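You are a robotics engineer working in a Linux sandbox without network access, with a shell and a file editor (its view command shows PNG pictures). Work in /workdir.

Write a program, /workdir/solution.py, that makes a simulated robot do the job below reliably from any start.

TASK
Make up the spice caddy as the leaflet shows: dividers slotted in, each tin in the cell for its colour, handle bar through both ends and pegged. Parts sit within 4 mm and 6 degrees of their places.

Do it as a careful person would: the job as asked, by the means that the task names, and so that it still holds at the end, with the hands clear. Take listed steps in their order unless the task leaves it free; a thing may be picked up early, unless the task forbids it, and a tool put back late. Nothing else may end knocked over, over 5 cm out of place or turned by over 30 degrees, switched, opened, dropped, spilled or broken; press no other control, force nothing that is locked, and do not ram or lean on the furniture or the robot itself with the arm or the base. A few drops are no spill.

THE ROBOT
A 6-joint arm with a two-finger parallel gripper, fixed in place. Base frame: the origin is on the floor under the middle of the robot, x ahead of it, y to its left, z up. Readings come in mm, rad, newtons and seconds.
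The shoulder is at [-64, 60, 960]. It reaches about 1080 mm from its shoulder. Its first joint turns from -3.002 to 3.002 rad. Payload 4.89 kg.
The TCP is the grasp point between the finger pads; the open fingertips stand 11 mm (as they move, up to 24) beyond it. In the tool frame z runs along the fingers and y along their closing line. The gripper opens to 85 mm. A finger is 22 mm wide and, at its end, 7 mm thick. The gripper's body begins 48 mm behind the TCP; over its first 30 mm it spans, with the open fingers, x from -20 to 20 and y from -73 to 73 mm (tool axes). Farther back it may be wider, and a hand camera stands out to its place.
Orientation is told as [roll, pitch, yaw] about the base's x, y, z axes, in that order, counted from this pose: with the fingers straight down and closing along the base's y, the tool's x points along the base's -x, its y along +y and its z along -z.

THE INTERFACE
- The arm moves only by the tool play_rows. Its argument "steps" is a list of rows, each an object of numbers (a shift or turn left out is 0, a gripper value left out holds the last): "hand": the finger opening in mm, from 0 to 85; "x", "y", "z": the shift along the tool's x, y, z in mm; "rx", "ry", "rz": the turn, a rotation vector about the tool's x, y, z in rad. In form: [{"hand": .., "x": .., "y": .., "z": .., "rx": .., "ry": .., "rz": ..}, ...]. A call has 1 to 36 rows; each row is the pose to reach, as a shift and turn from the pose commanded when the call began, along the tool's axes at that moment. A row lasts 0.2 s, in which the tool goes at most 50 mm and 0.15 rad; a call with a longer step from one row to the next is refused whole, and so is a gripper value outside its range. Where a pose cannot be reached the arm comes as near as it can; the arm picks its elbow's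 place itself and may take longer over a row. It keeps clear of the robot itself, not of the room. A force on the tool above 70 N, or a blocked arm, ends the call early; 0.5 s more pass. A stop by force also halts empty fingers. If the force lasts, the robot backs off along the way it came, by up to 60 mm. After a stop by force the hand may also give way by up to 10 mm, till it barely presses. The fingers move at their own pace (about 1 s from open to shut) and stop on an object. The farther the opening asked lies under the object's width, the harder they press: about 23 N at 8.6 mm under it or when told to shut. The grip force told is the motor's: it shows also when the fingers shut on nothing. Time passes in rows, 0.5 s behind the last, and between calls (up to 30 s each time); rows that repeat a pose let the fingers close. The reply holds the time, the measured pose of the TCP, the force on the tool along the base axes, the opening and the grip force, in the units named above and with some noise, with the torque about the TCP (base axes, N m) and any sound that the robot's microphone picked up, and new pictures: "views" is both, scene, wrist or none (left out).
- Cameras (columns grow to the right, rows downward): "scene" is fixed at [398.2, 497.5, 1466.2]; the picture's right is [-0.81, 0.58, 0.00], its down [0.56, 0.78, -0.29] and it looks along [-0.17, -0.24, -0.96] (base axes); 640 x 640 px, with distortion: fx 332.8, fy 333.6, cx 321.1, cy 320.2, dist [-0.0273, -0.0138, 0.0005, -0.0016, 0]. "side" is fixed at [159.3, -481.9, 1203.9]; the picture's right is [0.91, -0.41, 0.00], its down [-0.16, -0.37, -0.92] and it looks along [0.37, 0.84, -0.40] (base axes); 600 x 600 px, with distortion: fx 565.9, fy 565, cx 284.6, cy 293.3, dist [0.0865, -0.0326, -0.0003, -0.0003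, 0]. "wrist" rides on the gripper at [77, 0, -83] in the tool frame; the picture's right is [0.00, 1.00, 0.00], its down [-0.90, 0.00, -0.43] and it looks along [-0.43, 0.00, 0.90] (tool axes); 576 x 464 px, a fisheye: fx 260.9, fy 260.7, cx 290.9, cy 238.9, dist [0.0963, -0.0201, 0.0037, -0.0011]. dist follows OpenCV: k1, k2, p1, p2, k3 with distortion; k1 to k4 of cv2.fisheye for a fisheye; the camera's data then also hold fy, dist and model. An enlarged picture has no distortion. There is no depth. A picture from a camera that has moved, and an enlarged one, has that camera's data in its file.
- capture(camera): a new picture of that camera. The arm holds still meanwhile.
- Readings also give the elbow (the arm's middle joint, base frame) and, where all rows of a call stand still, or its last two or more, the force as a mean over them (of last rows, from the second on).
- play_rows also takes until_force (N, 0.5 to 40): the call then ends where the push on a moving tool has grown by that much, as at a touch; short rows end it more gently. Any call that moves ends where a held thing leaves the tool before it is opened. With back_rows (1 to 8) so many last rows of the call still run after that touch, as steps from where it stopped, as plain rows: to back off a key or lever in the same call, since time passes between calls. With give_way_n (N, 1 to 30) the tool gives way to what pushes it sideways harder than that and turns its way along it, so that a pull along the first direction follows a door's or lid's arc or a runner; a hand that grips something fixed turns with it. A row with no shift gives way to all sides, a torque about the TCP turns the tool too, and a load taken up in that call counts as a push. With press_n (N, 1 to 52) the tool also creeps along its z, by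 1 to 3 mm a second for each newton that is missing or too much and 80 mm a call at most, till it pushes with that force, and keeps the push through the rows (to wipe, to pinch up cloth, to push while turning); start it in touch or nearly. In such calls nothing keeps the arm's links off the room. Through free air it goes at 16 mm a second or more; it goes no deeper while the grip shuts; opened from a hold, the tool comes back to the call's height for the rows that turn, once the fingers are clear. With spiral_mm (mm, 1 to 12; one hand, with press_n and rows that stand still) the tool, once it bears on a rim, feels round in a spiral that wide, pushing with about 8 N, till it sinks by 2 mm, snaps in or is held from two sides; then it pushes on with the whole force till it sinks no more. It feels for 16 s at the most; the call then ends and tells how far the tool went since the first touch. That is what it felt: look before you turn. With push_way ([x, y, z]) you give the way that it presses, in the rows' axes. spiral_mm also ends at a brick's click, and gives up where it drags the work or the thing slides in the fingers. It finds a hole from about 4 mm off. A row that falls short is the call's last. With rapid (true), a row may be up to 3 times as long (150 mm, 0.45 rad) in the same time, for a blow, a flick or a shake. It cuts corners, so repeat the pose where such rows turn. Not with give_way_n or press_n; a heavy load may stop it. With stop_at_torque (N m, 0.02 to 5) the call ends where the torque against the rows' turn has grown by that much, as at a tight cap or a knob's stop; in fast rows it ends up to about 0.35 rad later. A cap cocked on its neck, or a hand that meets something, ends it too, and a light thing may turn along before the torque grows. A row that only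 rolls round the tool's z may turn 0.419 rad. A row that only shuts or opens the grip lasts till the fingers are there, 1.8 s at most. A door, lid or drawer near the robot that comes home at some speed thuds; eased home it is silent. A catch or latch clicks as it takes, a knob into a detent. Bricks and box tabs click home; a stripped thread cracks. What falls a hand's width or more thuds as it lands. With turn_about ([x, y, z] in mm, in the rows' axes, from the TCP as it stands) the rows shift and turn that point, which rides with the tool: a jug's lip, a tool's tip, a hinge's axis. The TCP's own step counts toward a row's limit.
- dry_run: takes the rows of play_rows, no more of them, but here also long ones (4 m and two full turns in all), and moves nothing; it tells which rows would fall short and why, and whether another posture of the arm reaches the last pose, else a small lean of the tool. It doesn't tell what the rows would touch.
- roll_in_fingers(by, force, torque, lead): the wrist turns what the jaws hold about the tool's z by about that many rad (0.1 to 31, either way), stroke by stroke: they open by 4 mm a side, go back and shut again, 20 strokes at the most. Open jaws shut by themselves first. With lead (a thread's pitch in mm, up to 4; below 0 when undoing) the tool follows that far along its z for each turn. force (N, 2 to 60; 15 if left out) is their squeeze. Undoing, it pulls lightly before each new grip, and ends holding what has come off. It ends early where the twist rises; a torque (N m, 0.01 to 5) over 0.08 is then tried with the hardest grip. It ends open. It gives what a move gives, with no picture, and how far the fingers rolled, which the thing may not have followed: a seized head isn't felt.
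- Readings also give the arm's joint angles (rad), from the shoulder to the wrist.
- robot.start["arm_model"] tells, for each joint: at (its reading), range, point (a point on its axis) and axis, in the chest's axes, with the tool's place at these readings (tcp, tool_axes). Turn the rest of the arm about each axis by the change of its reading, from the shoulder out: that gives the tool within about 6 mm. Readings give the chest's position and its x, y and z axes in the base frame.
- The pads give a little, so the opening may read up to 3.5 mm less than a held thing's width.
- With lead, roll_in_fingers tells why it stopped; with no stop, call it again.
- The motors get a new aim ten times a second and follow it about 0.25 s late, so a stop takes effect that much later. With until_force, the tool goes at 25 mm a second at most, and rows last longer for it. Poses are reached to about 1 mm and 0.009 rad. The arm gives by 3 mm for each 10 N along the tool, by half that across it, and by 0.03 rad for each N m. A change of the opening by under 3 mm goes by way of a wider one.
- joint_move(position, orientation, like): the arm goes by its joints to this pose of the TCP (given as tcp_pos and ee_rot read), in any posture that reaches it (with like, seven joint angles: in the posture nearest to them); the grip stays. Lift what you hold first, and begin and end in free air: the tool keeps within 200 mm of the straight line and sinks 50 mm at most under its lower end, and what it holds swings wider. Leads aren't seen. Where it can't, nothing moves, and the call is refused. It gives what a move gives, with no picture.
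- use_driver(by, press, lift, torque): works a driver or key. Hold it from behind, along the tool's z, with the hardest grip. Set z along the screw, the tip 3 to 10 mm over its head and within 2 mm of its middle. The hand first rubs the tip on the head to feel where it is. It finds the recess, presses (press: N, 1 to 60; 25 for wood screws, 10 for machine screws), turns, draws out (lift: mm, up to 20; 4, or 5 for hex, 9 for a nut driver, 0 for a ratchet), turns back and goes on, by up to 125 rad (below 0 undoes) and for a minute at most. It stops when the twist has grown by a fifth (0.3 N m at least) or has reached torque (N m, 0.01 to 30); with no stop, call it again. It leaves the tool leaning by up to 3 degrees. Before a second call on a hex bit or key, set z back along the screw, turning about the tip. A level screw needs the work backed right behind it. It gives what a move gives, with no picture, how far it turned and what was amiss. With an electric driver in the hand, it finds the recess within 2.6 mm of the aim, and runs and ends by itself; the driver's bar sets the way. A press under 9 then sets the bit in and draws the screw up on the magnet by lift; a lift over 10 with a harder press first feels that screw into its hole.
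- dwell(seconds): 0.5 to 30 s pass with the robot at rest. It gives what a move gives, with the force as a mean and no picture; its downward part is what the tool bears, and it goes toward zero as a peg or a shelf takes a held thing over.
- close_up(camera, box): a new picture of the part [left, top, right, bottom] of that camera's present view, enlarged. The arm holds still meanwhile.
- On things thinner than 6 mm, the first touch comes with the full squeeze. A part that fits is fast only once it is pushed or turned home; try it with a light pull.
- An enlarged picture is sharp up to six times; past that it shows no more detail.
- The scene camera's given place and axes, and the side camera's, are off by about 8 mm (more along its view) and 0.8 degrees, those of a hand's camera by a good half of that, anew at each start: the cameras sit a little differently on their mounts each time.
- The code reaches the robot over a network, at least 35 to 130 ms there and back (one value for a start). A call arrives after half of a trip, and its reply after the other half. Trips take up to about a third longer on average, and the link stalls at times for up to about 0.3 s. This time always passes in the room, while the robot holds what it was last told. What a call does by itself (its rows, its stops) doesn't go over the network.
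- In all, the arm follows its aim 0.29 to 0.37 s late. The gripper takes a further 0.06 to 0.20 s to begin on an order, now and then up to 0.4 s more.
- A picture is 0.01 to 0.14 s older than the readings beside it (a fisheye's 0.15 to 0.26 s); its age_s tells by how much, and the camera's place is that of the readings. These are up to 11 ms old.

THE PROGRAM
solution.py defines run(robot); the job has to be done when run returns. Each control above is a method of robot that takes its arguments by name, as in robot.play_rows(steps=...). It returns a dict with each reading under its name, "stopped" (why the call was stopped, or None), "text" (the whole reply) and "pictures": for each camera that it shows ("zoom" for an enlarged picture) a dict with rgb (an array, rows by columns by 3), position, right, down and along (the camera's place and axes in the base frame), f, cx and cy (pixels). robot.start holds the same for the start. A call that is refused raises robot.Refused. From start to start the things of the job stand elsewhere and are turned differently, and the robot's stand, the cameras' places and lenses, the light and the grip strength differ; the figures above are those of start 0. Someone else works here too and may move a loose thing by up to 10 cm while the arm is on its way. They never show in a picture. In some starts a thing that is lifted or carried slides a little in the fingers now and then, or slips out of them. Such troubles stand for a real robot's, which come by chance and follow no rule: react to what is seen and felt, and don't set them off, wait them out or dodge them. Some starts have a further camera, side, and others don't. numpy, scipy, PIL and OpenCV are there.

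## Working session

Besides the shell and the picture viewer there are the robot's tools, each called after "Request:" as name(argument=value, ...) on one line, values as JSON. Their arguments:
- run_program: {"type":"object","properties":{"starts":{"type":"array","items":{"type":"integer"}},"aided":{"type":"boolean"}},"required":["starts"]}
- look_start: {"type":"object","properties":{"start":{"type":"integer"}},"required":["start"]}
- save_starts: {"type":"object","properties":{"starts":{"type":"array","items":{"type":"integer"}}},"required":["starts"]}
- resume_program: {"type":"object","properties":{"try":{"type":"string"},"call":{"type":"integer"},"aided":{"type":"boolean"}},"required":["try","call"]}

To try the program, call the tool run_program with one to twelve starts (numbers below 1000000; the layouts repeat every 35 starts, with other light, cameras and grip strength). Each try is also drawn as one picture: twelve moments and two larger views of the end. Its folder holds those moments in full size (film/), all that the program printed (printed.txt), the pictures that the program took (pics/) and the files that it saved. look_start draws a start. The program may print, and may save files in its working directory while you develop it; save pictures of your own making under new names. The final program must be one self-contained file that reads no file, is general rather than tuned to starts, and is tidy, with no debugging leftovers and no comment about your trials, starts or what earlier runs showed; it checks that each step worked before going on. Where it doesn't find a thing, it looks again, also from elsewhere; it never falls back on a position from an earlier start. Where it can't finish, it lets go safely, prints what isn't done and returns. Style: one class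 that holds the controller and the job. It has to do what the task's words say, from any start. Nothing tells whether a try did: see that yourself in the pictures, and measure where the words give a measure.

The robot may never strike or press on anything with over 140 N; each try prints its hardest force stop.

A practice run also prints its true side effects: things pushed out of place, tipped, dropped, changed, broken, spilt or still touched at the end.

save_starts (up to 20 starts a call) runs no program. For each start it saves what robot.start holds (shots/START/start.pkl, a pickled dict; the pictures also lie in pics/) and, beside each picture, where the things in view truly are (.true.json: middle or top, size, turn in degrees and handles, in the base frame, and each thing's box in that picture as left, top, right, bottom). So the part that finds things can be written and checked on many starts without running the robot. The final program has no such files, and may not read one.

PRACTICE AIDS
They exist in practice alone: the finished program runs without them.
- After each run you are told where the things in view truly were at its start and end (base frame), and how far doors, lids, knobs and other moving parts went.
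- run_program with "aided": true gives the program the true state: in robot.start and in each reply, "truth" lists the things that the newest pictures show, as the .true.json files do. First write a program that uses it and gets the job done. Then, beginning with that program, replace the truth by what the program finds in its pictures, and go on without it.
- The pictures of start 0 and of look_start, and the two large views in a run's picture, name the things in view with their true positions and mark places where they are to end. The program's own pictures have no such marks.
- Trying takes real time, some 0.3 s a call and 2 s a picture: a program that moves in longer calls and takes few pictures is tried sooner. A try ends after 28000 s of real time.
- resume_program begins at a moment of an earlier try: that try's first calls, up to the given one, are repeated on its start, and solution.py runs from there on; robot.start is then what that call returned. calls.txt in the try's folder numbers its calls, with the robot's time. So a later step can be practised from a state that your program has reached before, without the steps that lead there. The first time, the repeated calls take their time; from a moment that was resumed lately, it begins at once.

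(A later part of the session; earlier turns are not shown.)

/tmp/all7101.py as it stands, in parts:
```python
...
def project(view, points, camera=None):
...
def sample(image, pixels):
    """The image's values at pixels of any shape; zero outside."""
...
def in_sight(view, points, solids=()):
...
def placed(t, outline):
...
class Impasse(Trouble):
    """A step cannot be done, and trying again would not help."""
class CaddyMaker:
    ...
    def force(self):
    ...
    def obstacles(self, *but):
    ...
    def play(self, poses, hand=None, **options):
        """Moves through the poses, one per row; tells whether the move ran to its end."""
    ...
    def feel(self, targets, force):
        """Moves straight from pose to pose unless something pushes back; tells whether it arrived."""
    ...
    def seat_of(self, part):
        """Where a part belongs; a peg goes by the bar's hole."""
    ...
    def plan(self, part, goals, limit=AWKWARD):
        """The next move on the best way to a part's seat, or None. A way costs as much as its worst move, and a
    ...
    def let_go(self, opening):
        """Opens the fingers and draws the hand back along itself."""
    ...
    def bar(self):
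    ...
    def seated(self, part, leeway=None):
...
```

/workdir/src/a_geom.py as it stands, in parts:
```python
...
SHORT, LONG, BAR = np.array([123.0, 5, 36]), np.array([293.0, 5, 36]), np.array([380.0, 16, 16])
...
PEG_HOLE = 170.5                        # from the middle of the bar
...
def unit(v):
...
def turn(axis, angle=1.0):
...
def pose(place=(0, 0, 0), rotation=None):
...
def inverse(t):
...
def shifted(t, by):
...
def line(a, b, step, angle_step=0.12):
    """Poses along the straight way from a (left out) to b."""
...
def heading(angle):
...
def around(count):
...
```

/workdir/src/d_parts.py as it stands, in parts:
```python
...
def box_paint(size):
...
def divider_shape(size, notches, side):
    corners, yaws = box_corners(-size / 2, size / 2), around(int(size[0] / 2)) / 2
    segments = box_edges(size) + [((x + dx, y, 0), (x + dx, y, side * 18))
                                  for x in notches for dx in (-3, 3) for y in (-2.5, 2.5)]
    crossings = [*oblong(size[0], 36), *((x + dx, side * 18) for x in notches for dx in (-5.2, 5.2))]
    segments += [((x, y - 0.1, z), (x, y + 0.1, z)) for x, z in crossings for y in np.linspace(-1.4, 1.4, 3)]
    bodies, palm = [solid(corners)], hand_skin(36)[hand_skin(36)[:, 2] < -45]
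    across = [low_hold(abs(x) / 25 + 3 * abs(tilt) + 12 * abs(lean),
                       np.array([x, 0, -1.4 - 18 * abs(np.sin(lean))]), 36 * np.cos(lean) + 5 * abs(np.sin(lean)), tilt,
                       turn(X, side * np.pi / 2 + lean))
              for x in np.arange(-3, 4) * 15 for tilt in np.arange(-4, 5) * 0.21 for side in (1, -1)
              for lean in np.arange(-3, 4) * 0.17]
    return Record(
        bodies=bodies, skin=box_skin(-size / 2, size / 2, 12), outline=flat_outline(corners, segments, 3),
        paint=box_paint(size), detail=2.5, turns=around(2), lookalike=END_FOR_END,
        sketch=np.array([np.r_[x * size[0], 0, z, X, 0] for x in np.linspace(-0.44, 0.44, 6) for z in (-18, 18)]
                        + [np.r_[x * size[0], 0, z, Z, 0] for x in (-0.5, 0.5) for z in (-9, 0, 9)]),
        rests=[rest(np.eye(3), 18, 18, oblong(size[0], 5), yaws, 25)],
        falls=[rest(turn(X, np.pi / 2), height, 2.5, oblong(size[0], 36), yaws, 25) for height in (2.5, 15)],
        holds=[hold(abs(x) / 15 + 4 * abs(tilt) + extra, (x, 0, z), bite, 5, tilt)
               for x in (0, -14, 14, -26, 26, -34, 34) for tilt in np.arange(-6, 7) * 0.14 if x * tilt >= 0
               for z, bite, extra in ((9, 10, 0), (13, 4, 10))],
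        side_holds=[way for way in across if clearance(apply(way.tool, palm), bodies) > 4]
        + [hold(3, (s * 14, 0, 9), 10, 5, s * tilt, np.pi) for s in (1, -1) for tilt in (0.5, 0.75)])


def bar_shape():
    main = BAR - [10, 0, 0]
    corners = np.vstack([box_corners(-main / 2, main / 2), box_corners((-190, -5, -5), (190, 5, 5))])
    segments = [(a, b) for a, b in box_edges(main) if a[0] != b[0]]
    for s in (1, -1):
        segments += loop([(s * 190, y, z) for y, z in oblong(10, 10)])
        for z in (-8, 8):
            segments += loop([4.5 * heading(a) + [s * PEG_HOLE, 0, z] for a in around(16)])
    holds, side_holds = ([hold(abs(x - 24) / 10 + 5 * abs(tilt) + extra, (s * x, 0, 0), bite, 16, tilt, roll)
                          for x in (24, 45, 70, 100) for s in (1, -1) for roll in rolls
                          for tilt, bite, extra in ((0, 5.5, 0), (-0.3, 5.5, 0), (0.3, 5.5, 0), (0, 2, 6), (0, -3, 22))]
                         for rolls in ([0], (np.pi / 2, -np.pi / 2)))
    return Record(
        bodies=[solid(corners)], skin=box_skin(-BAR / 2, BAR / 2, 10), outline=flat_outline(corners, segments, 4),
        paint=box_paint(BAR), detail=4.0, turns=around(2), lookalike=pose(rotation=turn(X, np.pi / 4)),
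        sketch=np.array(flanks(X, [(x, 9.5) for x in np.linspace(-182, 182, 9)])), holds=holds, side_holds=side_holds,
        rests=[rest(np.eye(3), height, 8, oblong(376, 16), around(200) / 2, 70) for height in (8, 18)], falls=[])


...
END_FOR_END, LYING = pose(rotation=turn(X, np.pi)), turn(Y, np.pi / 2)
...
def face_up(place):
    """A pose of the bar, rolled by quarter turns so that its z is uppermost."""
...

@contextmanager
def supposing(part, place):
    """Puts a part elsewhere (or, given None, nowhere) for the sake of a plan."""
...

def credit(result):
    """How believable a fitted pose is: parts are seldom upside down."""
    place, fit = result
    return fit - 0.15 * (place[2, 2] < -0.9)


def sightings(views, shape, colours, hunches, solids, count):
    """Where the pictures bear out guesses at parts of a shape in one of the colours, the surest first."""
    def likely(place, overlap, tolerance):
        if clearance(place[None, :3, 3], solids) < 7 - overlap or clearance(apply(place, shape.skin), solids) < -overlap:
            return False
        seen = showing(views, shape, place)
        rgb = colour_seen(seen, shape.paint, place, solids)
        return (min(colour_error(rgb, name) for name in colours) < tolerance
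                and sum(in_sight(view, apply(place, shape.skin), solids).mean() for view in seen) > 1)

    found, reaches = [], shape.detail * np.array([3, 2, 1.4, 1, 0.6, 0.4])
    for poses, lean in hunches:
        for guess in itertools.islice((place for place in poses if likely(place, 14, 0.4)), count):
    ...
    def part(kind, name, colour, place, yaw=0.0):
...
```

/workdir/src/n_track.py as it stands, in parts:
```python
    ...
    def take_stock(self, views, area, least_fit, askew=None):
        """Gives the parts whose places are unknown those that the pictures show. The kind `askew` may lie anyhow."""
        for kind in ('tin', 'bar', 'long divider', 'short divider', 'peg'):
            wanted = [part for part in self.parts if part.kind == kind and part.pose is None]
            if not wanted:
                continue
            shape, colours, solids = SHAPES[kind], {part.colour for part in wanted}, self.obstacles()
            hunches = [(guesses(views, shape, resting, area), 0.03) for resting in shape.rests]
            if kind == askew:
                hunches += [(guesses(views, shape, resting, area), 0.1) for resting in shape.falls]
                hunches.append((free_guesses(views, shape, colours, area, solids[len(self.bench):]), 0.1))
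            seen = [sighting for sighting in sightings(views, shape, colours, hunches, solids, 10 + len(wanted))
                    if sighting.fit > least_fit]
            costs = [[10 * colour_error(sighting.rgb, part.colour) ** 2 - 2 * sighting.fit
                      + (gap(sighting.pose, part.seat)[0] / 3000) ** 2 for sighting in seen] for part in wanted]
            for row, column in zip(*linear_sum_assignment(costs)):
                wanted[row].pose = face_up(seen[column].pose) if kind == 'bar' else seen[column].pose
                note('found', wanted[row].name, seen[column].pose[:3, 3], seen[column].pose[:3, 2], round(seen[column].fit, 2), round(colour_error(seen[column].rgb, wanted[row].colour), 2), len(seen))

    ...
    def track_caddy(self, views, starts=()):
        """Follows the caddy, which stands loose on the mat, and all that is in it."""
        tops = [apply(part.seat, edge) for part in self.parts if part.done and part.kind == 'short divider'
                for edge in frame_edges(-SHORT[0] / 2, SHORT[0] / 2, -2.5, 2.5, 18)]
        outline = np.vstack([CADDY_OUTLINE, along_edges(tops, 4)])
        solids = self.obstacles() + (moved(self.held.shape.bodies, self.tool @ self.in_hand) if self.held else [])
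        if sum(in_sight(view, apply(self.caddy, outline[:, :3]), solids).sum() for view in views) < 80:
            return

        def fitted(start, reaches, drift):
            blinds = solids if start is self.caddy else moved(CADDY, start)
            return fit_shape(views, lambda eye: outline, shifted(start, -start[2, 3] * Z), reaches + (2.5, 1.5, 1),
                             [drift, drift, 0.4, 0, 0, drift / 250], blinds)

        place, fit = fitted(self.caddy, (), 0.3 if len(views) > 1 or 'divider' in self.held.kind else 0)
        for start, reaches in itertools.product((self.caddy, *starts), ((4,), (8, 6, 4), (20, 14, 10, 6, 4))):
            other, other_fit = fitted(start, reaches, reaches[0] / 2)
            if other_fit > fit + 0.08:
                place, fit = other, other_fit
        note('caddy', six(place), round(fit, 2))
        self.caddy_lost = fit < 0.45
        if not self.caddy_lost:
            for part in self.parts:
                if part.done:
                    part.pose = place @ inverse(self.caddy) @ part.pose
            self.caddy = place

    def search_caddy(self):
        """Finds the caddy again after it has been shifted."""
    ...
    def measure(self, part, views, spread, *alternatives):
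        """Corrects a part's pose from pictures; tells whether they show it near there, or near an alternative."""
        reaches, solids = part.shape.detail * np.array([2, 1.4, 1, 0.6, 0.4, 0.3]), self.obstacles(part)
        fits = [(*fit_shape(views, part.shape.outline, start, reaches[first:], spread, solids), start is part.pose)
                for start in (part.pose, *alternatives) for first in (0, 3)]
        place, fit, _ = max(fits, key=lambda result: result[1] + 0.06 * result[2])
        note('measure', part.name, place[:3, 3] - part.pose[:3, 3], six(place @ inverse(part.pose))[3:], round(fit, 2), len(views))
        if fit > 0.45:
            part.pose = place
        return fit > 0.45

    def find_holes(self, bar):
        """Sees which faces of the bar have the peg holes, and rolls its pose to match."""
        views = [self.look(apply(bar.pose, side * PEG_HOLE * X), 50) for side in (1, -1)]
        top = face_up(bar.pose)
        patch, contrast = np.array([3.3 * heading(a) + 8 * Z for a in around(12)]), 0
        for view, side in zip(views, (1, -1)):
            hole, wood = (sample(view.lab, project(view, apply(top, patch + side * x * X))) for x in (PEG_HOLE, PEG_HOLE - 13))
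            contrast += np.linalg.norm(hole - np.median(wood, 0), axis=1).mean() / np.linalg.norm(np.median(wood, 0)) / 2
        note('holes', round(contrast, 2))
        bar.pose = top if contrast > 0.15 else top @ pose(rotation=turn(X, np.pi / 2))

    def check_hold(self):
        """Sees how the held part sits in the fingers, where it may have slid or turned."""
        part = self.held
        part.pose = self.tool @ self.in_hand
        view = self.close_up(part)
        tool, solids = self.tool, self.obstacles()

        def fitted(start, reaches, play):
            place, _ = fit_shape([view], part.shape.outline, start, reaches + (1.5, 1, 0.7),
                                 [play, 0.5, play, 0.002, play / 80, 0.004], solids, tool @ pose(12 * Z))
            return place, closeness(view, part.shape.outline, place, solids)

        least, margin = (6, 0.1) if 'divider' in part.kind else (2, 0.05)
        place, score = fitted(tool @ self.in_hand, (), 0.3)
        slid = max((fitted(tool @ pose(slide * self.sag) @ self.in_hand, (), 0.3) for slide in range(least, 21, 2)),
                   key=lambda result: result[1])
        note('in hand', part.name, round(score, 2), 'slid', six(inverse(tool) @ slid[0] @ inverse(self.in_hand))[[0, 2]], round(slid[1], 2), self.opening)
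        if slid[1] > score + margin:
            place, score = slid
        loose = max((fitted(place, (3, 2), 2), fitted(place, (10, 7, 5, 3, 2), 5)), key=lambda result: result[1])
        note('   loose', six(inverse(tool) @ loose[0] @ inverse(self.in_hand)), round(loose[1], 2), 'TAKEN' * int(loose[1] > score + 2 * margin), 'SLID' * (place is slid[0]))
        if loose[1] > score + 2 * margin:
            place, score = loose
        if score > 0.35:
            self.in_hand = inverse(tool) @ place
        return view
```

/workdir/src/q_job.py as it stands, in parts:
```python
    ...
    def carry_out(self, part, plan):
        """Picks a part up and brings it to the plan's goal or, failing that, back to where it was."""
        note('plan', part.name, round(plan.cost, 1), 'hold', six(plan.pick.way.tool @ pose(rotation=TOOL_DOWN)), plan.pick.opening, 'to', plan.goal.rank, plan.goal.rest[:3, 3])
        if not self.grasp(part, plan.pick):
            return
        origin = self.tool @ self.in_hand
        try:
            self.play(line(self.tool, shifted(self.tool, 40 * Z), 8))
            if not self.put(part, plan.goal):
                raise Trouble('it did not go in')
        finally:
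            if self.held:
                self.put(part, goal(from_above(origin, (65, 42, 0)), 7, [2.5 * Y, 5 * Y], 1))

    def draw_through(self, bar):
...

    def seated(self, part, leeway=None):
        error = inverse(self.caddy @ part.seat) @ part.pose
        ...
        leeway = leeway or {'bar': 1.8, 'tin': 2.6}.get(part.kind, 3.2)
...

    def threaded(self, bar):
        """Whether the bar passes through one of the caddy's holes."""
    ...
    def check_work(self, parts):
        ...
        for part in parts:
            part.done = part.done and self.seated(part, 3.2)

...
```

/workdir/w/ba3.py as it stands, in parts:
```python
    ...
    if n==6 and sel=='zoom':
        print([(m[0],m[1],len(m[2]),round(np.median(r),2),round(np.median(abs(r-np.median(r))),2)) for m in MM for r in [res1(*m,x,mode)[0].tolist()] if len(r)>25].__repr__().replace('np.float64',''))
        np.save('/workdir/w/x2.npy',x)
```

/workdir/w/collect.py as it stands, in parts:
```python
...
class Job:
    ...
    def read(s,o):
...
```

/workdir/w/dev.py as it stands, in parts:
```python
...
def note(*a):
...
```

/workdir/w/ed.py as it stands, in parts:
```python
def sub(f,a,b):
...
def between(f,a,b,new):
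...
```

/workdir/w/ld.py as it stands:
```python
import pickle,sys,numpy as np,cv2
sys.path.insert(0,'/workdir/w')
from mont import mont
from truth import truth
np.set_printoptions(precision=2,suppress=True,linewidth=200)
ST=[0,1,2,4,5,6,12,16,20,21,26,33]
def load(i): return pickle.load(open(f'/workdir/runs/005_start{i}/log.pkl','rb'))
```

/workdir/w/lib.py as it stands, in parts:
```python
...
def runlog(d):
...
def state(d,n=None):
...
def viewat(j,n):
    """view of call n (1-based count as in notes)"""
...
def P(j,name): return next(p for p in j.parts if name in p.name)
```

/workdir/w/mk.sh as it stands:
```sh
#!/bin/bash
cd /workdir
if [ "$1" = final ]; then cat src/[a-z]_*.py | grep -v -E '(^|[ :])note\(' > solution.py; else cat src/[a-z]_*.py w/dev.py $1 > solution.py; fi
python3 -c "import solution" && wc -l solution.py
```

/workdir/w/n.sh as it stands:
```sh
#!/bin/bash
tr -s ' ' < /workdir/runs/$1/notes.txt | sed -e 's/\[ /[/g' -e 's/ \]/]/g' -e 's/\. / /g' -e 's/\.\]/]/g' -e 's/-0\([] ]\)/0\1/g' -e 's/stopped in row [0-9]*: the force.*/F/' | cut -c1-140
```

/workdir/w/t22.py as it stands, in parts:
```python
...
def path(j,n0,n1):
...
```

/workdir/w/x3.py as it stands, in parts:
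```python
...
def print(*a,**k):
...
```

```bash
cd /workdir; w/n.sh 031_start97 | sed -n '131,175p' | cut -c1-130; cd w; cat > t40.py <<'E'
from lib import *
D=runlog('031_start97')
for n in (190,191,192):
    name,kw,o=D['log'][n-1]; print(n,name,len(kw.get('steps',[])),o['stopped'],o['force'],o['moment'],o['tcp_pos'])
for n in range(186,200):
    name,kw,o=D['log'][n-1]
    for c in o['pictures'].values(): print(n,c['file'])
E
python3 t40.py
```

```text
[185] in hand long divider 0.82 slid [0 5.9] 0.66 4.5
[185] loose [-2.6 -0.1 -1.8 -2.1 14.6 -0.1] 0.86 
[186] caddy [-0.1 -0.2 0.5 0 0 -1.1] 0.94
[187] guide [-1.2 -0.3 0.6 -0.1 2.5 -1] [-0.1 0.3 -1.2] True
[188] in hand long divider 0.83 slid [0 5.9] 0.67 4.5
[188] loose [-2.7 -0.1 -2 -1.9 10.8 -0.2] 0.87 
[189] caddy [-0.2 0.1 0.2 0 0 -1.2] 0.93
[190] guide [0.3 -0.6 10.6 0 -4.8 1.7] [-0.1 0.8 1.8] False
[191] guide [0.4 -0.7 10.6 -2 -4.8 1.7] [1.2 -1.2 0.3] False
[198] caddy [-0.1 0.4 0.6 0 0 -0.7] 0.87
[198] measure long divider [0.5 0.8 12.8] [79.4 0.2 1.8] 0.84 3
[198] seated? long divider [0.5 -0.4 12.4] [-4.5 0]
[198] seated? long divider [0.5 -0.4 12.4] [-4.5 0]
[198] plan long divider 0.2 hold [0 0 23.3 0 0 0] 21 to 0 [-0.1 0.4 36.6]
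[200] measure long divider [0.1 0.1 0.1] [0.1 -2 0.3] 0.98 1
[202] grasp long divider [0.7 0 1.1 5.7 -1.6 1.5] 4.6 [0.5 0.4 0.1]
[205] in hand long divider 0.84 slid [0.5 5.9] 0.76 4.6
[205] loose [-0.6 -0.1 0 -3.4 -3.3 0.1] 0.86 
[206] caddy [-0.3 0.3 0 0 0 -0.8] 0.14
[208] in hand long divider 0.88 slid [0.5 5.9] 0.76 4.6
[208] loose [-2.1 -0.1 -0.4 -2.4 -2.4 0.4] 0.89 
[209] guide [0.1 -0.3 -0.6 0.5 3.2 2.8] [-0.3 -0.4 -12.2] True
[210] in hand long divider 0.89 slid [0.5 5.9] 0.77 4.6
[210] loose [-2.1 -0.1 -0.6 -1.9 -3 0.3] 0.89 
[211] guide [1.2 -0.9 13.1 2.3 -0.8 2.7] [0.2 -0.4 -10.5] False
[212] guide [1.1 -1 13.5 2.3 -0.8 2.7] [-0.2 -0.7 -10.1] False
[214] in hand long divider 0.91 slid [0.5 5.9] 0.83 4.6
[214] loose [-0.9 0 0.1 -1.7 -8.5 -0.4] 0.92 
[215] guide [0.8 -1.2 0.8 3 0.3 3.3] [-0.2 -0.1 -13.7] True
[216] in hand long divider 0.92 slid [0.5 5.9] 0.83 4.6
[216] loose [-0.2 0 0.1 -1.2 -3.2 0] 0.92 
[217] guide [1 -0.3 19.3 2.6 -3.3 5.2] [0.5 0.1 -11.3] False
[218] guide [1.1 -0.4 19.5 2.6 -1.3 5.2] [0.8 0.3 -9.8] False
[220] in hand long divider 0.92 slid [0.5 5.9] 0.82 4.6
[220] loose [-0.1 0 0 -0.7 -2.6 0] 0.92 
[221] guide [0.2 -1.2 0.1 -2.3 -3.3 4.2] [0.2 0 -13] True
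[222] in hand long divider 0.9 slid [0.5 5.9] 0.82 4.6
[222] loose [-0.2 0 0.2 -0.8 -5.1 0.6] 0.9 
[223] guide [3.5 -3.6 35 -6.4 -5.3 -0.1] [-1.3 -0.7 0.3] False
[224] guide [2.4 -1.8 22.7 -3.9 -6.3 5.9] [0.8 0.9 -3.4] False
[225] guide [2.8 -1.7 25.7 -2.1 -5.3 3.9] [0.9 -0.4 -3.8] False
[227] in hand long divider 0.81 slid [0.5 5.9] 0.87 4.6
[227] loose [0.2 0 0.6 0 -21.3 -1.3] 0.85 
[228] guide [3.2 -6.1 28.6 3.5 0.8 6.8] [-2.6 -1.1 -4.6] False
[229] guide [3.4 -5.3 31.7 3.7 -1.2 8.8] [-3.5 0.1 -3.9] False
190 play_rows 17 stopped in row 17: the force on the tool changed by as much as was asked; the commanded pose now lies on the row's line, as far along as the tool got [-0.1, 0.8, 1.8] [-0.1, 0.02, 0.01] [610.1, 380.3, 818.0]
191 play_rows 2 stopped in row 2: the force on the tool changed by as much as was asked; the commanded pose now lies on the row's line, as far along as the tool got [1.2, -1.2, 0.3] [0.02, -0.01, -0.04] [610.2, 380.4, 818.0]
192 play_rows 2 None [-0.7, -0.5, 0.6] [-0.01, 0.02, -0.01] [609.7, 381.1, 818.2]
186 /workdir/runs/031_start97/pics/218_wrist.png
188 /workdir/runs/031_start97/pics/220_zoom.png
189 /workdir/runs/031_start97/pics/221_wrist.png
194 /workdir/runs/031_start97/pics/227_zoom.png
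196 /workdir/runs/031_start97/pics/229_zoom.png
198 /workdir/runs/031_start97/pics/231_zoom.png
```

```bash
cd /workdir/w; cat > t40.py <<'E'
from lib import *
D=runlog('031_start97')
ims=[]
for n in (133,135,137,139,144,152):
    name,kw,o=D['log'][n-1]
    for c in o['pictures'].values():
        im=cv2.imread(c['file'])
        if n<138:
            j=state('031_start97',137); v=viewat(j,n); u=project(v,np.array([[-130.8,250.8,18]]))[0].astype(int); im=im[max(u[1]-110,0):u[1]+110,max(u[0]-110,0):u[0]+110]
        ims.append(cv2.resize(im,(400,400)))
cv2.imwrite('a.png',np.vstack([np.hstack(ims[:3]),np.hstack(ims[3:6])]))
E
python3 t40.py
```

```text
(no output)
```

View /workdir/w/a.png

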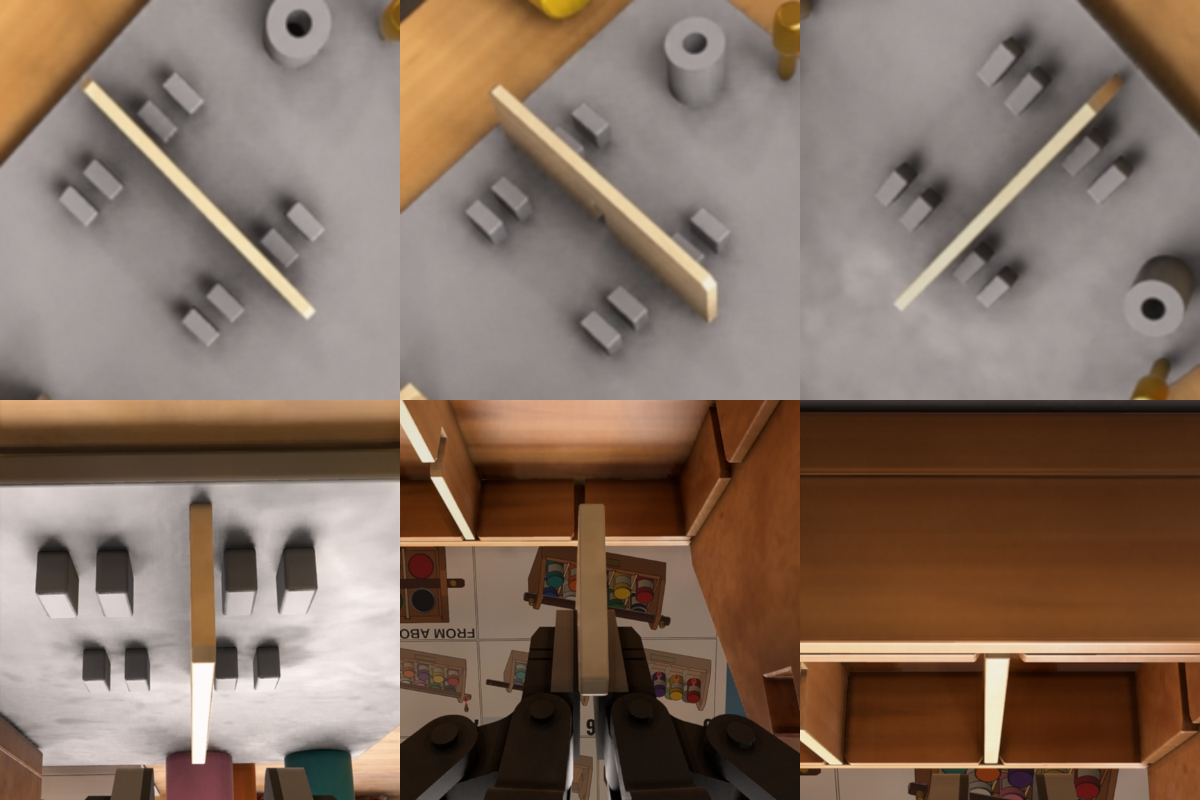

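```bash
cd /workdir; cat src/b_view.py; sed -n 1,110p src/c_edge.py; cat w/ed.py
```

```text
# ---------------------------------------------------------------- pictures

def make_view(picture):
    """A picture with its camera. `told` is the camera's pose as read, `pose` the best known one."""
    u, _, vt = np.linalg.svd(np.column_stack([picture['right'], picture['down'], picture['along']]))
    told = pose(picture['position'], u @ vt)
    rgb = np.asarray(picture['rgb'], np.float32) / 255
    return Record(rgb=rgb, lab=cv2.cvtColor(rgb, cv2.COLOR_RGB2Lab) * np.float32([1, 1.5, 1.5]), told=told, pose=told,
                  focal=np.array([picture['f'], picture.get('fy', picture['f'])]),
                  middle=np.array([picture['cx'], picture['cy']]) - 0.5, model=picture.get('model'),
                  dist=picture.get('dist'), usable=np.ones(rgb.shape[:2], np.float32),
                  brightness=max(np.percentile(rgb[::8, ::8].max(-1), 75), 0.05), cast=np.ones(3))


def project(view, points, camera=None):
    q = apply(inverse(view.pose if camera is None else camera), points)
    if view.model == 'fisheye':
        radius = np.maximum(np.hypot(q[..., 0], q[..., 1]), 1e-9)
        angle = np.minimum(np.arctan2(radius, q[..., 2]), 1.6)
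        flat = q[..., :2] * (angle * np.polyval([*view.dist[::-1], 1], angle ** 2) / radius)[..., None]
    else:
        flat = q[..., :2] / np.maximum(q[..., 2:], 1.0)
        if view.dist is not None:
            k1, k2, p1, p2, k3 = view.dist
            r2 = np.minimum((flat ** 2).sum(-1, keepdims=True), 2.5)
            flat = flat * (np.polyval([k3, k2, k1, 1], r2) + 2 * flat @ [[p2], [p1]]) + r2 * [p2, p1]
    return view.middle + view.focal * flat


def sample(image, pixels):
    """The image's values at pixels of any shape; zero outside."""
    flat = np.clip(pixels.reshape(-1, 2), -9, 9999).astype(np.float32)
    count = len(flat)
    flat = np.pad(flat, ((0, 256 - count % 256), (0, 0))).reshape(-1, 256, 2)
    values = cv2.remap(image, flat, None, cv2.INTER_LINEAR)
    return values.reshape(-1, *image.shape[2:])[:count].reshape(*pixels.shape[:-1], *image.shape[2:])


def mask_hand(view, opening, mount, spare):
    """Marks the parts of a wrist picture that the gripper or the lens's rim takes up."""
    tip, y = fingertip(opening), opening / 2
    parts = [box_corners((-22, -75, -75), (22, 75, -44))]
    for s in (1, -1):
        parts.append(box_corners((-11 - spare, s * (y - spare), tip - 40), (11 + spare, s * (y + 13 + spare), tip + spare)))
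        parts.append(np.vstack([box_corners((-16, s * (y - spare), tip - 45), (16, s * (y + 30), tip - 35 + spare)),
                                box_corners((-22, 0, -70), (22, s * 78, -55))]))
    for corners in parts:
        points = np.vstack([corners * share + corner * (1 - share) for corner in corners for share in (0.5, 1)])
        pixels = np.clip(project(view, points, CAMERA @ mount), -9999, 9999)
        cv2.fillConvexPoly(view.usable, cv2.convexHull(pixels.astype(np.int32)), 0)
    if view.model == 'fisheye':
        rows, columns = np.indices(view.usable.shape)
        view.usable[np.hypot(columns - view.middle[0], rows - view.middle[1]) > 1.19 * view.focal[0]] = 0


def in_sight(view, points, solids=()):
    return (sample(view.usable, project(view, points)) > 0.99) & ~hidden(points, view.pose[:3, 3], solids)


def plane_grid(rectangle, step, z):
    x, y = np.meshgrid(np.arange(rectangle[0], rectangle[1], step), np.arange(rectangle[2], rectangle[3], step),
                       indexing='ij')
    return np.stack([x, y, np.full(x.shape, z)], -1).astype(float)


# ---------------------------------------------------------------- fitting shapes to edges

def along_edges(segments, step):
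    """Points along straight edges, each followed by its edge's direction."""
    rows = []
    for a, b in np.asarray(segments, float):
        count = max(1, round(np.linalg.norm(b - a) / step))
        rows += [np.r_[a + (b - a) * (k + 0.5) / count, unit(b - a)] for k in range(count)]
    return np.array(rows).reshape(-1, 6)


def loop(corners):
    return list(zip(corners, [*corners[1:], corners[0]]))


def frame_edges(x0, x1, y0, y1, z):
    return loop([(x0, y0, z), (x1, y0, z), (x1, y1, z), (x0, y1, z)])


def caddy_edges():
    segments = []
    for s in (1, -1):
        segments += [((s * x, -140, z), (s * x, 140, z)) for x, z in ((69.2, 0), (69.2, RIM_Z))]
        segments += [((s * 57.5, y - 22, RIM_Z), (s * 57.5, y + 22, RIM_Z)) for y in CELL_Y]
        segments += [((x - 22, s * 142.7, RIM_Z), (x + 22, s * 142.7, RIM_Z)) for x in CELL_X]
        segments += loop([(x, s * END_OUT, z) for x, z in END_OUTLINE])
        segments += loop([(x, s * END_IN, z) for x, z in END_OUTLINE])[1:6]
    return segments


def mat_edges():
    segments = frame_edges(*MAT, 0)
    for (x, y), (dx, dy) in [(stand, SHORT[:2] / 2) for stand in SHORT_STANDS] + [(LONG_STAND, LONG[1::-1] / 2)]:
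        segments += frame_edges(x - dx, x + dx, y - dy, y + dy, SHORT[2])
    return segments


CADDY_OUTLINE = along_edges(caddy_edges(), 4)


def placed(t, outline):
    return apply(t, outline[:, :3]), outline[:, 3:] @ t[:3, :3].T


def find_edges(view, place, outline, reach, solids=()):
    """Looks across each point of an outline for the picture's edge, up to `reach` mm to either side.

    Each edge found is told as the normal of its plane through the camera, in the camera's axes.
    """
    outline = outline[in_sight(view, apply(place, outline[:, :3]), solids)] if len(outline) else outline
    if not len(outline):
        return Record(view=view, points=np.zeros((0, 3)), normals=np.zeros((0, 3)), blur=np.zeros(0), tried=0)
    points, tangents = placed(place, outline)
    eye = view.pose[:3, 3]
    across = unit(np.cross(tangents, points - eye))
    pixels = project(view, points)
    sideways, lengthways = project(view, points + across) - pixels, unit(project(view, points + tangents) - pixels)
    scale = np.maximum(np.linalg.norm(sideways, axis=1), 0.05)
    span = max(2, int(reach * np.median(scale))) + 1
    steps = np.arange(-span - 1.0, span + 2)
    track = pixels[:, None] + unit(sideways)[:, None] * steps[:, None]
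    profile = np.mean([sample(view.lab, track + lengthways[:, None] * d) for d in (-2, -1, 0, 1, 2)], 0)
    change = np.linalg.norm(profile[:, 2:] - profile[:, :-2], axis=2)
    inner = change[:, 1:-1]
    merit = (np.minimum(inner, 15) * np.exp(-1.5 * (steps[2:-2] / span) ** 2)
             * (inner >= change[:, 2:]) * (inner > change[:, :-2]) * (inner > 3))
    best = merit.argmax(1)
    before, peak, after = (change[np.arange(len(best)), best + k] for k in range(3))
    offset = (steps[best + 2] + 0.5 * (before - after) / np.minimum(before - 2 * peak + after, -1e-6)) / scale
    normals = unit(np.cross(tangents, points + across * offset[:, None] - eye)) @ view.pose[:3, :3]
    found = merit.max(1) > 0
    return Record(view=view, points=outline[found, :3], normals=normals[found], tried=len(points),
                  blur=np.hypot(0.16, 0.3 / scale[found]))


def misfit(edges, place, camera=None):
    """How far the model's points lie from the edges found."""
    local = apply(inverse(edges.view.pose if camera is None else camera) @ place, edges.points)
    return np.einsum('ij,ij->i', local, edges.normals)


def settle(errors, x, blur, reach, spread):
    """Robust least squares. `spread` tells how far each unknown may plausibly lie from zero."""
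    width = np.maximum(1.5 * blur, reach / 4)
    base = errors(x)
    slopes = np.column_stack([(errors(x + step) - base) * 1000 for step in np.diag(spread) / 1000])
    change = np.zeros(len(x))
    for _ in range(8):
        weights = 0.3 / (width ** 2 + (base + slopes @ change) ** 2)
        change = -np.linalg.solve(slopes.T * weights @ slopes + np.eye(len(x)), slopes.T * weights @ base + x / spread)
    return x + change * spread


def agreement(found, errors):
    """The share of the visible outline that lies on an edge of the pictures."""
    blur = np.concatenate([edges.blur for edges in found])
    return (abs(errors) < 3 * blur).sum() / (sum(edges.tried for edges in found) + 8)


def fit_shape(views, outline, guess, reaches, spread, solids=(), pivot=None):
    """The pose at which a shape fits the pictures best, and its agreement with them.

    `outline` gives the shape's edges as they are seen from an eye in its own frame. `spread` tells how freely the
    shape may shift along and turn about the axes of `pivot` (the work frame's, if left out).
    """
    x, spread = np.zeros(6), np.maximum(spread, 1e-6)
    pivot = pose(guess[:3, 3]) if pivot is None else pivot
    offset = inverse(pivot) @ guess

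    def errors(trial):
def sub(f,a,b):
    f='/workdir/src/'+f+'.py'; s=open(f).read(); assert s.count(a)==1,(f,a,s.count(a)); open(f,'w').write(s.replace(a,b))
def between(f,a,b,new):
    f='/workdir/src/'+f+'.py'; s=open(f).read(); i=s.index(a); k=s.index(b,i) if b else len(s); open(f,'w').write(s[:i]+new+s[k:])
```

```bash
cd /workdir/w; cat > e.py <<'E'
from ed import *
sub('d_parts','''def credit(result):
    """How believable a fitted pose is: parts are seldom upside down."""
    place, fit = result
    return fit - 0.15 * (place[2, 2] < -0.9)
''','''def credit(result):
    """How believable a fitted pose is: parts are seldom upside down."""
    place, fit = result
    return fit - 0.15 * (place[2, 2] < -0.9)


def gaps_shown(views, shape, place, solids):
    """How many more of the points in a part's notches or holes stand out from the wood beside them than do not."""
    points, normals = placed(place, shape.gaps)
    rows, total = np.array([points + step * place[:3, 0] for step in (0, -10, 10)]), 0.0
    for view in views:
        seen = np.einsum('ij,ij->i', normals, unit(view.pose[:3, 3] - points)) > 0.35
        seen &= np.all([in_sight(view, row, solids) for row in rows], 0)
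        inside, *beside = sample(view.lab, project(view, rows[:, seen]))
        contrast = (np.linalg.norm(beside - inside, axis=-1) / (np.linalg.norm(beside, axis=-1) + 10)).min(0)
        total += np.minimum(contrast / 0.05 - 1, 1).sum()
    return total
''')
sub('d_parts','''        paint=box_paint(size), detail=2.5, turns=around(2), lookalike=END_FOR_END,
''','''        paint=box_paint(size), detail=2.5, turns=around(2), lookalike=END_FOR_END,
        gaps=np.array([np.r_[x + dx, 0, side * 18, side * Z] for x in notches for dx in (-2, -1, 0, 1, 2)]
                      + [np.r_[x, 2.5 * s, side * z, s * Y] for x in notches for s in (1, -1) for z in (7, 11, 15)]),
''')
sub('d_parts','''        paint=box_paint(BAR), detail=4.0, turns=around(2), lookalike=pose(rotation=turn(X, np.pi / 4)),
''','''        paint=box_paint(BAR), detail=4.0, turns=around(2), lookalike=pose(rotation=turn(X, np.pi / 4)),
        gaps=np.array([np.r_[3 * heading(a) + [s * PEG_HOLE, 0, 8], Z] for s in (1, -1) for a in around(8)]),
''')
E
python3 e.py; cat > t41.py <<'E'
from lib import *
import re,sys
from multiprocessing import Pool
def one(d):
    out=[]
    try: D=runlog(d); S=D['states']
    except Exception: return out
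    L=open(f'/workdir/runs/{d}/notes.txt').read().split('\n')
    for l in L:
        m=re.match(r'\[(\d+)\] (found (.*divider.*?) \[|holes)',l)
        if not m: continue
        n=int(m[1]); ks=[k for k in S if k>=n]
        if not ks: continue
        try:
            if m[2]=='holes':
                j=state(d,n); p=j.bar; V=[viewat(j,k) for k in range(n,n-8,-1) if D['log'][k-1][2]['pictures']][:2]
                out.append((d,n,'bar',round(gaps_shown(V,p.shape,face_up(p.pose),j.obstacles(p)),1),l.split()[-1])); continue
            j=state(d,min(ks)); p=P(j,m[3])
            if p.pose is None or (n<60 and 'divider 1' not in l and 'long' not in l): continue
            V=[viewat(j,k) for k in [k for k in range(n,0,-1) if D['log'][k-1][2]['pictures']][:24 if n<60 else 3]]
            s=j.obstacles(p)
            out.append((d,n,m[3][:5],*[round(gaps_shown(V,p.shape,q,s),1) for q in (p.pose,p.pose@END_FOR_END)],round(p.pose[2,2],1)))
        except Exception as e: out.append((d,n,'err',str(e)[:30]))
    return out
ds=sorted(os.path.basename(d) for d in glob.glob('/workdir/runs/0[123]*') if os.path.exists(d+'/notes.txt') and d.split('/')[-1]>'017')
R=sum(Pool(8).map(one,ds),[])
print('survey',[(r[3],r[4]) for r in R if r[1]<60 and r[2] in('short',) ][:40])
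print('survey long min',min(r[3]-r[4] for r in R if r[1]<60 and r[2] in('long ',) ))
print('bar',[r[3:] for r in R if r[2]=='bar'])
for r in R:
    if r[1]>=60 and r[2]!='bar': print(*r)
E
python3 t41.py 2>&1 | sed 's/np.float64//g;s/np.float32//g' | tail -60
```

```text
024_start87 163 short 21.0 -2.8 1.0
024_start87 176 short 17.0 -2.2 1.0
024_start87 187 short 13.9 0.0 1.0
024_start87 198 short 14.0 0.0 1.0
024_start87 214 short 18.0 -1.8 1.0
024_start87 214 short 13.8 0.0 1.0
024_start87 225 short 13.8 0.0 1.0
024_start87 236 short 14.2 0.0 1.0
024_start87 247 short 13.5 0.0 1.0
024_start87 258 short 14.1 0.0 1.0
024_start87 269 short 14.6 0.0 1.0
024_start87 280 short 14.8 0.0 1.0
024_start87 291 short 14.6 0.0 1.0
024_start87 302 short 14.0 0.0 1.0
024_start87 313 short 14.0 0.0 1.0
024_start87 324 short 14.4 0.0 1.0
024_start87 335 short 13.2 0.0 1.0
024_start87 346 short 13.2 0.0 1.0
024_start87 362 short 18.0 -2.0 1.0
024_start87 362 short 13.7 0.0 1.0
024_start87 373 short 15.0 0.0 1.0
024_start87 384 short 13.5 0.0 1.0
024_start87 395 short 13.4 0.0 1.0
024_start87 406 short 13.2 0.0 1.0
024_start87 417 short 13.9 0.0 1.0
024_start87 428 short 14.0 0.0 1.0
024_start87 439 short 13.7 0.0 1.0
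024_start87 450 short 13.1 0.0 1.0
024_start87 461 short 13.7 0.0 1.0
024_start87 472 short 14.3 0.0 1.0
024_start87 483 short 13.8 0.0 1.0
024_start87 494 short 13.6 0.0 1.0
024_start87 510 short 18.0 -2.3 1.0
024_start87 510 short 14.0 0.0 1.0
024_start87 521 short 14.0 0.0 1.0
024_start87 532 short 14.2 0.0 1.0
024_start87 543 short 13.5 0.0 1.0
024_start87 554 short 13.7 0.0 1.0
024_start87 565 short 14.5 0.0 1.0
024_start87 576 short 13.9 0.0 1.0
024_start87 587 short 13.7 0.0 1.0
024_start87 598 short 13.7 0.0 1.0
024_start87 609 short 14.3 0.0 1.0
024_start87 620 short 14.1 0.0 1.0
024_start87 636 short 15.0 0.0 1.0
031_start81 79 short 20.7 -2.5 1.0
031_start81 127 short 9.0 -9.3 -0.0
031_start81 141 short 1.0 0.5 0.4
031_start87 64 short 21.0 -3.7 1.0
031_start87 93 short 21.0 -2.4 1.0
031_start87 165 long  96.0 -25.1 -0.5
031_start90 65 short 21.0 -0.9 1.0
031_start90 152 long  10.0 -59.7 1.0
031_start93 65 short 19.9 -3.7 1.0
031_start93 125 short 20.1 -4.0 1.0
031_start97 65 short 16.5 -2.1 1.0
031_start97 124 short 9.0 -14.6 -0.5
031_start97 137 short -12.5 0.0 1.0
031_start97 178 long  8.0 -58.1 1.0
031_start97 295 long  -8.7 -20.5 0.1
```

```bash
cd /workdir/w; python3 t41.py 2>&1 | sed 's/np.float64//g;s/np.float32//g;s/[()]//g' | awk 'NR<=3 || ($4-$5)<8' | cut -c1-900
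```

```text
survey [42.0, -1.8, 42.8, -7.3, 44.3, -0.9, 47.5, -5.5, 42.6, -5.6, 52.8, -6.7, 41.1, -4.0, 43.5, -9.0, 42.9, -1.2, 46.6, -5.2, 46.6, -3.1, 45.6, -5.7, 42.7, -6.0, 45.0, -5.5, 32.5, -4.7, 37.9, -3.9, 42.7, -3.5, 46.9, -5.4, 34.3, -4.3, 40.5, -1.7, 49.8, -3.6, 40.6, -5.4, 49.0, -4.2, 45.7, -3.4, 42.4, -4.6]
survey long min 139.4
bar [16.0, '0.62', 16.0, '0.62', 16.0, '0.72', 16.0, '0.74', 16.0, '0.88', 16.0, '0.7', 16.0, '0.77', 16.0, '0.81', 16.0, '0.75', 16.0, '0.71', 16.0, '0.68', 16.0, '0.69', 7.3, '0.46', 16.0, '0.63', 16.0, '0.66']
020_start21 86 short -1.1 0.0 1.0
022_start4 60 short -5.4 -7.1 -0.5
022_start4 96 short -5.6 -9.6 -0.5
022_start4 120 short -3.5 -3.9 -0.5
022_start4 132 short -1.1 -3.8 -0.5
022_start4 144 short -4.6 3.8 -0.4
022_start4 156 short -5.5 -7.8 -0.5
024_start81 62 short 0.0 0.0 1.0
024_start81 87 short -2.8 0.0 1.0
024_start87 134 long  0.0 0.0 1.0
024_start87 140 short 0.0 0.0 -0.0
024_start87 150 short 0.0 0.0 1.0
031_start81 141 short 1.0 0.5 0.4
031_start97 137 short -12.5 0.0 1.0
```

```bash
cd /workdir/w; cat > e.py <<'E'
from ed import *
sub('d_parts','def gaps_shown(views, shape, place, solids):','def gaps_shown(views, shape, place, solids, least_contrast):')
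sub('d_parts','''        total += np.minimum(contrast / 0.05 - 1, 1).sum()
    return total
''','''        total += np.minimum(contrast / least_contrast - 1, 1).sum()
    return total


def settle_side(part, views, solids):
    """Turns a divider's pose over if the pictures show its notches in the other edge."""
    if 'divider' in part.kind:
        own, other = (gaps_shown(views, part.shape, part.pose @ side, solids, 0.05) for side in (pose(), END_FOR_END))
        if other > own + 4:
            note('FLIPPED', part.name, own, other)
            part.pose = part.pose @ END_FOR_END
''')
between('n_track',"        patch, contrast = np.array","    def check_hold","""        holes_up = gaps_shown(views, bar.shape, top, self.obstacles(bar), 0.15) >= 0
        note('holes', holes_up)
        bar.pose = top if holes_up else top @ pose(rotation=turn(X, np.pi / 2))

""")
sub('n_track',"""                note('found', wanted""","""                settle_side(wanted[row], views, solids)
                note('found', wanted""")
sub('n_track',"""            part.pose = place
        return fit > 0.45""","""            part.pose = place
            if len(views) > 1:
                settle_side(part, views, solids)
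        return fit > 0.45""")
E
python3 e.py; cd ..; w/n.sh 031_start93 | awk '/plan right peg/{f=1} f' | grep -v "loose\| tin " | head -64 | cut -c1-120
```

```text
[497] plan right peg 4.4 hold [4 0 19.3 0 0 0] 30 to 0 [0 -171.4 156.1]
[499] measure right peg [-0.7 0 0.1] [0.5 0.2 0.4] 0.86 1
[501] grasp right peg [0.1 0.5 0 -2.4 0.3 3.2] 14.0 [-0.1 0.1 0.5]
[504] in hand right peg 0.56 slid [-0.1 1.9] 0.53 14.0
[505] caddy [0 -0.3 -0.1 0 0 -0.6] 0.9
[505] measure handle bar [-0.1 -0.4 0] [0 0 0] 0.72 1
[506] guide [-0.1 -0.2 0.5 -2 -4.4 1.1] [-0.3 0.8 -0.5] True
[507] in hand right peg 0.65 slid [-0.1 1.9] 0.4 14.0
[508] caddy [0 -0.3 -0.2 0 0 -0.6] 0.94
[508] measure handle bar [0.2 -0.2 0] [0 0 0] 0.78 1
[509] guide [-0.3 0.5 0 1.7 -3.1 1.5] [0.6 0.4 0.7] False
[512] measure right peg [0.3 0.2 0.2] [1.5 -0.5 0] 0.85 1
[512] seated? right peg [0.5 -1.1 0.2] [0 -0.1]
[512] plan left peg 7.0 hold [-4 0 19.3 0 0 0] 30 to 0 [-0.2 169 155.8]
[514] measure left peg [-0.1 -0.7 0.1] [-0.7 0.3 1.8] 0.85 1
[516] grasp left peg [-0.4 0.2 0.1 -0.4 -2.6 -3.8] 14.1 [-0.1 0 -0.1]
[519] in hand left peg 0.46 slid [-0.1 1.9] 0.41 14.1
[520] caddy [0 -0.3 -0.3 0 0 -0.6] 0.85
[520] measure handle bar [-0.3 -0.5 0] [0 0 0.1] 0.78 1
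[521] guide [0.2 0.4 0.4 0.2 2.6 2.2] [0.7 0.3 -0.9] True
[522] in hand left peg 0.63 slid [-0.2 1.9] 0.45 14.1
[523] caddy [0 -0.3 0 0 0 -0.6] 0.83
[523] measure handle bar [0.1 0.3 0] [0 0 0] 0.74 1
[524] guide [0.5 0.7 0.2 -0.1 3.2 2.6] [0.1 0.3 0.3] False
[527] measure left peg [0.1 -1.4 0.1] [0.2 1.7 0] 0.85 1
[527] seated? left peg [-0.5 -3 0.1] [0.1 0]
[539] caddy [0 -0.2 0 0 0 -1] 0.91
[539] measure handle bar [0.1 -1.7 -0.1] [0.3 2.6 -0.9] 0.95 6
[539] measure right peg [0.1 -2.2 -2.2] [-28.7 -1.2 -0.3] 0.85 2
[539] measure left peg [0.2 -0.6 -1.9] [18.8 8.2 -0.2] 0.69 3
[539] seated? handle bar [-3.3 0.2 -1] [0 0.2]
[539] seated? right peg [0.6 -3.3 -2] [-0.1 1.6]
[539] seated? left peg [-0.3 -3.6 -1.8] [0.6 -1.1]
[539] seated? handle bar [-3.3 0.2 -1] [0 0.2]
[539] draw 3.26892928913977 0.11890381809030143
[541] measure handle bar [0.4 0 0.1] [0.2 0 -0.1] 0.92 1
[543] grasp handle bar [-0.3 -0.7 -0.5 -1.4 0.3 0.4] 15.9 [-0.4 -0.1 -0.3]
[544] guide [0.1 0 -0.6 -0.3 -4.3 0.2] [1.2 -0.1 -1.6] True
[547] measure handle bar [0.1 0.7 0.1] [1.2 0 -2.4] 0.91 1
[547] seated? handle bar [0.8 0 -0.5] [-0.3 0]
[547] seated? right peg [0.6 -3.3 -2] [-0.1 1.6]
[547] plan right peg 13.7 hold [4 0 19.3 0 0 0] 30 to 0 [-0.5 -170 156]
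[549] measure right peg [-0.7 2.5 0.1] [0.1 -0.1 0.8] 0.81 1
[551] grasp right peg [0.4 0.3 -1 2.4 -2.2 1.4] 13.9 [-0.6 0 0.7]
[554] in hand right peg 0.45 slid [0.1 4] 0.46 13.9
[555] caddy [0 -0.2 -0.3 0 0 -1] 0.93
[555] measure handle bar [-0.5 -1.5 0] [0 0 -0.1] 0.78 1
[556] guide [-0.1 0.5 0.1 2.4 0 -0.6] [0.6 -1.1 -0.1] True
[557] in hand right peg 0.63 slid [0 1.9] 0.42 13.9
[558] caddy [0 -0.2 -0.1 0 0 -1] 0.93
[558] measure handle bar [0 -0.4 0] [0 0 0] 0.67 1
[559] guide [0.3 0.4 24.3 2.2 -0.2 -1.1] [1.1 0.8 1.4] False
[560] guide [0.3 0.4 24.3 2.2 -0.2 -1.1] [0.4 0.4 1.5] False
[561] spiral [0.9 0 -23.8]
[564] measure right peg [0.4 -0.1 -0.1] [-0.4 3 0] 0.78 1
[564] seated? right peg [-0.5 -1.2 -0.1] [0.2 0]
[564] seated? left peg [-0.3 -3.6 -1.8] [0.6 -1.1]
[564] TROUBLE left peg no way to take it was found
[564] FAILED left peg
[576] caddy [0 -0.3 0 0 0 -0.4] 0.9
[576] measure handle bar [0.3 -1.2 -0.7] [-4.3 -5.4 6.4] 0.95 6
[576] measure right peg [0.2 -0.1 1] [-16.4 -8.4 0.3] 0.8 2
[576] measure left peg [-1.1 0.5 -0.5] [-23.7 7 0.7] 0.71 3
[576] seated? handle bar [-2.4 0.1 -1.2] [-0.1 0.3]
```

```bash
cd /workdir/w; cat > e.py <<'E'
from ed import *
between('q_job',"    def seated(","    def threaded",'''    def seated(self, part, grace=0.0):
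        error = inverse(self.seat_of(part)) @ part.pose
        if np.linalg.norm(error[:3, 3]) < 30: note('seated?', part.name, error[:3, 3], error[:2, 2] * 57)
        leeway = {'bar': 1.8, 'peg': 3.2}.get(part.kind, 2.6) + grace
        return np.linalg.norm(error[:2, 3]) < leeway and -4 < error[2, 3] < 2.5 and error[2, 2] > np.cos(0.08)

''')
sub('q_job',"self.seated(part, 3.2)","self.seated(part, 0.6)")
sub('n_track',"""        if fit > 0.45:
            part.pose = place
""","""        if fit > 0.45:
            riders = [peg for peg in self.parts if peg.kind == 'peg' and peg.done and part is self.bar]
            carry_along([part, *riders], place @ inverse(part.pose))
""")
sub('n_track',"""            for part in self.parts:
                if part.done:
                    part.pose = place @ inverse(self.caddy) @ part.pose
""","""            carry_along([part for part in self.parts if part.done], place @ inverse(self.caddy))
""")
sub('d_parts','''@contextmanager
''','''def carry_along(parts, change):
    for part in parts:
        part.pose = change @ part.pose


@contextmanager
''')
sub('q_job','''        try:
            self.play(line(self.tool, shifted(self.tool, 40 * Z), 8))
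            if not''','''        self.play(line(self.tool, shifted(self.tool, 40 * Z), 8))
        if self.force[2] < -8:
            self.feel([origin @ inverse(self.in_hand)], 15)
            self.let_go(plan.pick.opening)
            raise Impasse('it is jammed')
        try:
            if not''')
E
python3 e.py; cd ..; w/mk.sh; cat w/sm.py; cat w/resume.py
```

```text
1840 solution.py
import sys,re,glob
for d in sorted(glob.glob(f'/workdir/runs/{sys.argv[1]}*')):
    L=open(d+'/notes.txt').read().split('\n'); last={}
    for l in L:
        m=re.match(r'\[\d+\] seated\? (.*?) \[(.*?)\] \[(.*?)\]',l)
        if m: last[m[1]]=(sum(float(x)**2 for x in m[2].split())**.5,sum(float(x)**2 for x in m[3].split())**.5)
    w=sorted(last.items(),key=lambda k:-k[1][0])[:2]
    print(d.split('/')[-1],len(last),'worst',[(k,round(v[0],1)) for k,v in w],'ang',round(max([v[1] for v in last.values()]+[0]),1))
    for l in L:
        if 'TROUBLE' in l: print('   ',l.replace('TROUBLE ','')[:70])
import sys,pickle,zlib,base64,os
D=pickle.load(open(f'/workdir/runs/{sys.argv[1]}/log.pkl','rb')); n=max(k for k in D['states'] if k<=int(sys.argv[2]))
open('/tmp/res.py','w').write('_RESUME=%r\n'%base64.b64encode(zlib.compress(pickle.dumps(D['states'][n])))+(open(sys.argv[3]).read() if len(sys.argv)>3 else ''))
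os.system('/workdir/w/mk.sh /tmp/res.py'); print('resume at call',n)
```

```bash
cd /workdir/w; cat x1.py; python3 resume.py 031_start97 131 x1.py
```

```text
def _make_up(self):
    self.parts[3].done=False
    for p in self.parts[:4]:
        if not p.done: self.fit_in(p)
CaddyMaker.make_up=_make_up
1846 solution.py
resume at call 131
```

Request:
resume_program(try="031_start97", call=131, aided=true)

```text
start 97: the program ran to its end; ended at 397 s after 42 calls; force stops 0; side effects: none; picture: runs/032_start97/film.png
truly, at the start (base frame, mm): short divider middle [480.0, 602.0, 768.0], turned 0.0 degrees; short divider middle [480.0, 648.0, 768.0], turned 0.0 degrees; short divider middle [480.0, 158.0, 768.0], turned 0.0 degrees; short divider middle [480.0, 112.0, 768.0], turned 0.0 degrees; long divider middle [490.0, 380.0, 768.0], turned -90.0 degrees; black spice tin middle [552.0, 768.0, 780.0], turned -71.0 degrees; green spice tin middle [580.0, -12.0, 780.0], turned 19.0 degrees; pink spice tin middle [709.0, 633.0, 790.0], turned -168.0 degrees; white spice tin middle [600.0, 91.0, 790.0], turned 162.0 degrees; blue spice tin middle [769.0, 109.0, 780.0], turned -159.0 degrees; red spice tin middle [709.0, -15.0, 780.0], turned 80.0 degrees; yellow spice tin middle [350.0, 699.0, 761.0], turned 92.0 degrees; purple spice tin middle [697.0, 84.0, 790.0], turned -85.0 degrees; orange spice tin middle [784.0, 655.0, 780.0], turned 94.0 degrees; teal spice tin middle [712.0, 710.0, 790.0], turned 81.0 degrees; handle bar middle [380.0, 391.0, 748.0], turned 93.0 degrees
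truly, at the end (base frame, mm): short divider middle [609.0, 293.0, 786.0], turned 0.0 degrees; short divider middle [610.0, 467.0, 786.0], turned 180.0 degrees; short divider middle [609.0, 352.0, 786.0], turned 0.0 degrees; short divider middle [609.0, 409.0, 786.0], turned 0.0 degrees; long divider middle [490.0, 380.0, 768.0], turned -90.0 degrees; black spice tin middle [552.0, 768.0, 780.0], turned -71.0 degrees; green spice tin middle [580.0, -12.0, 780.0], turned 19.0 degrees; pink spice tin middle [709.0, 633.0, 790.0], turned -168.0 degrees; white spice tin middle [600.0, 91.0, 790.0], turned 162.0 degrees; blue spice tin middle [769.0, 109.0, 780.0], turned -159.0 degrees; red spice tin middle [709.0, -15.0, 780.0], turned 80.0 degrees; yellow spice tin middle [350.0, 699.0, 761.0], turned 92.0 degrees; purple spice tin middle [697.0, 84.0, 790.0], turned -85.0 degrees; orange spice tin middle [784.0, 655.0, 780.0], turned 94.0 degrees; teal spice tin middle [712.0, 710.0, 790.0], turned 81.0 degrees; handle bar middle [380.0, 391.0, 748.0], turned 93.0 degrees
Not in place: long divider, black tin, green tin, pink tin, white tin, blue tin, red tin, yellow tin, purple tin, orange tin, teal tin, handle bar, right peg, left peg
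calls 42 real 70 cpu 12
```

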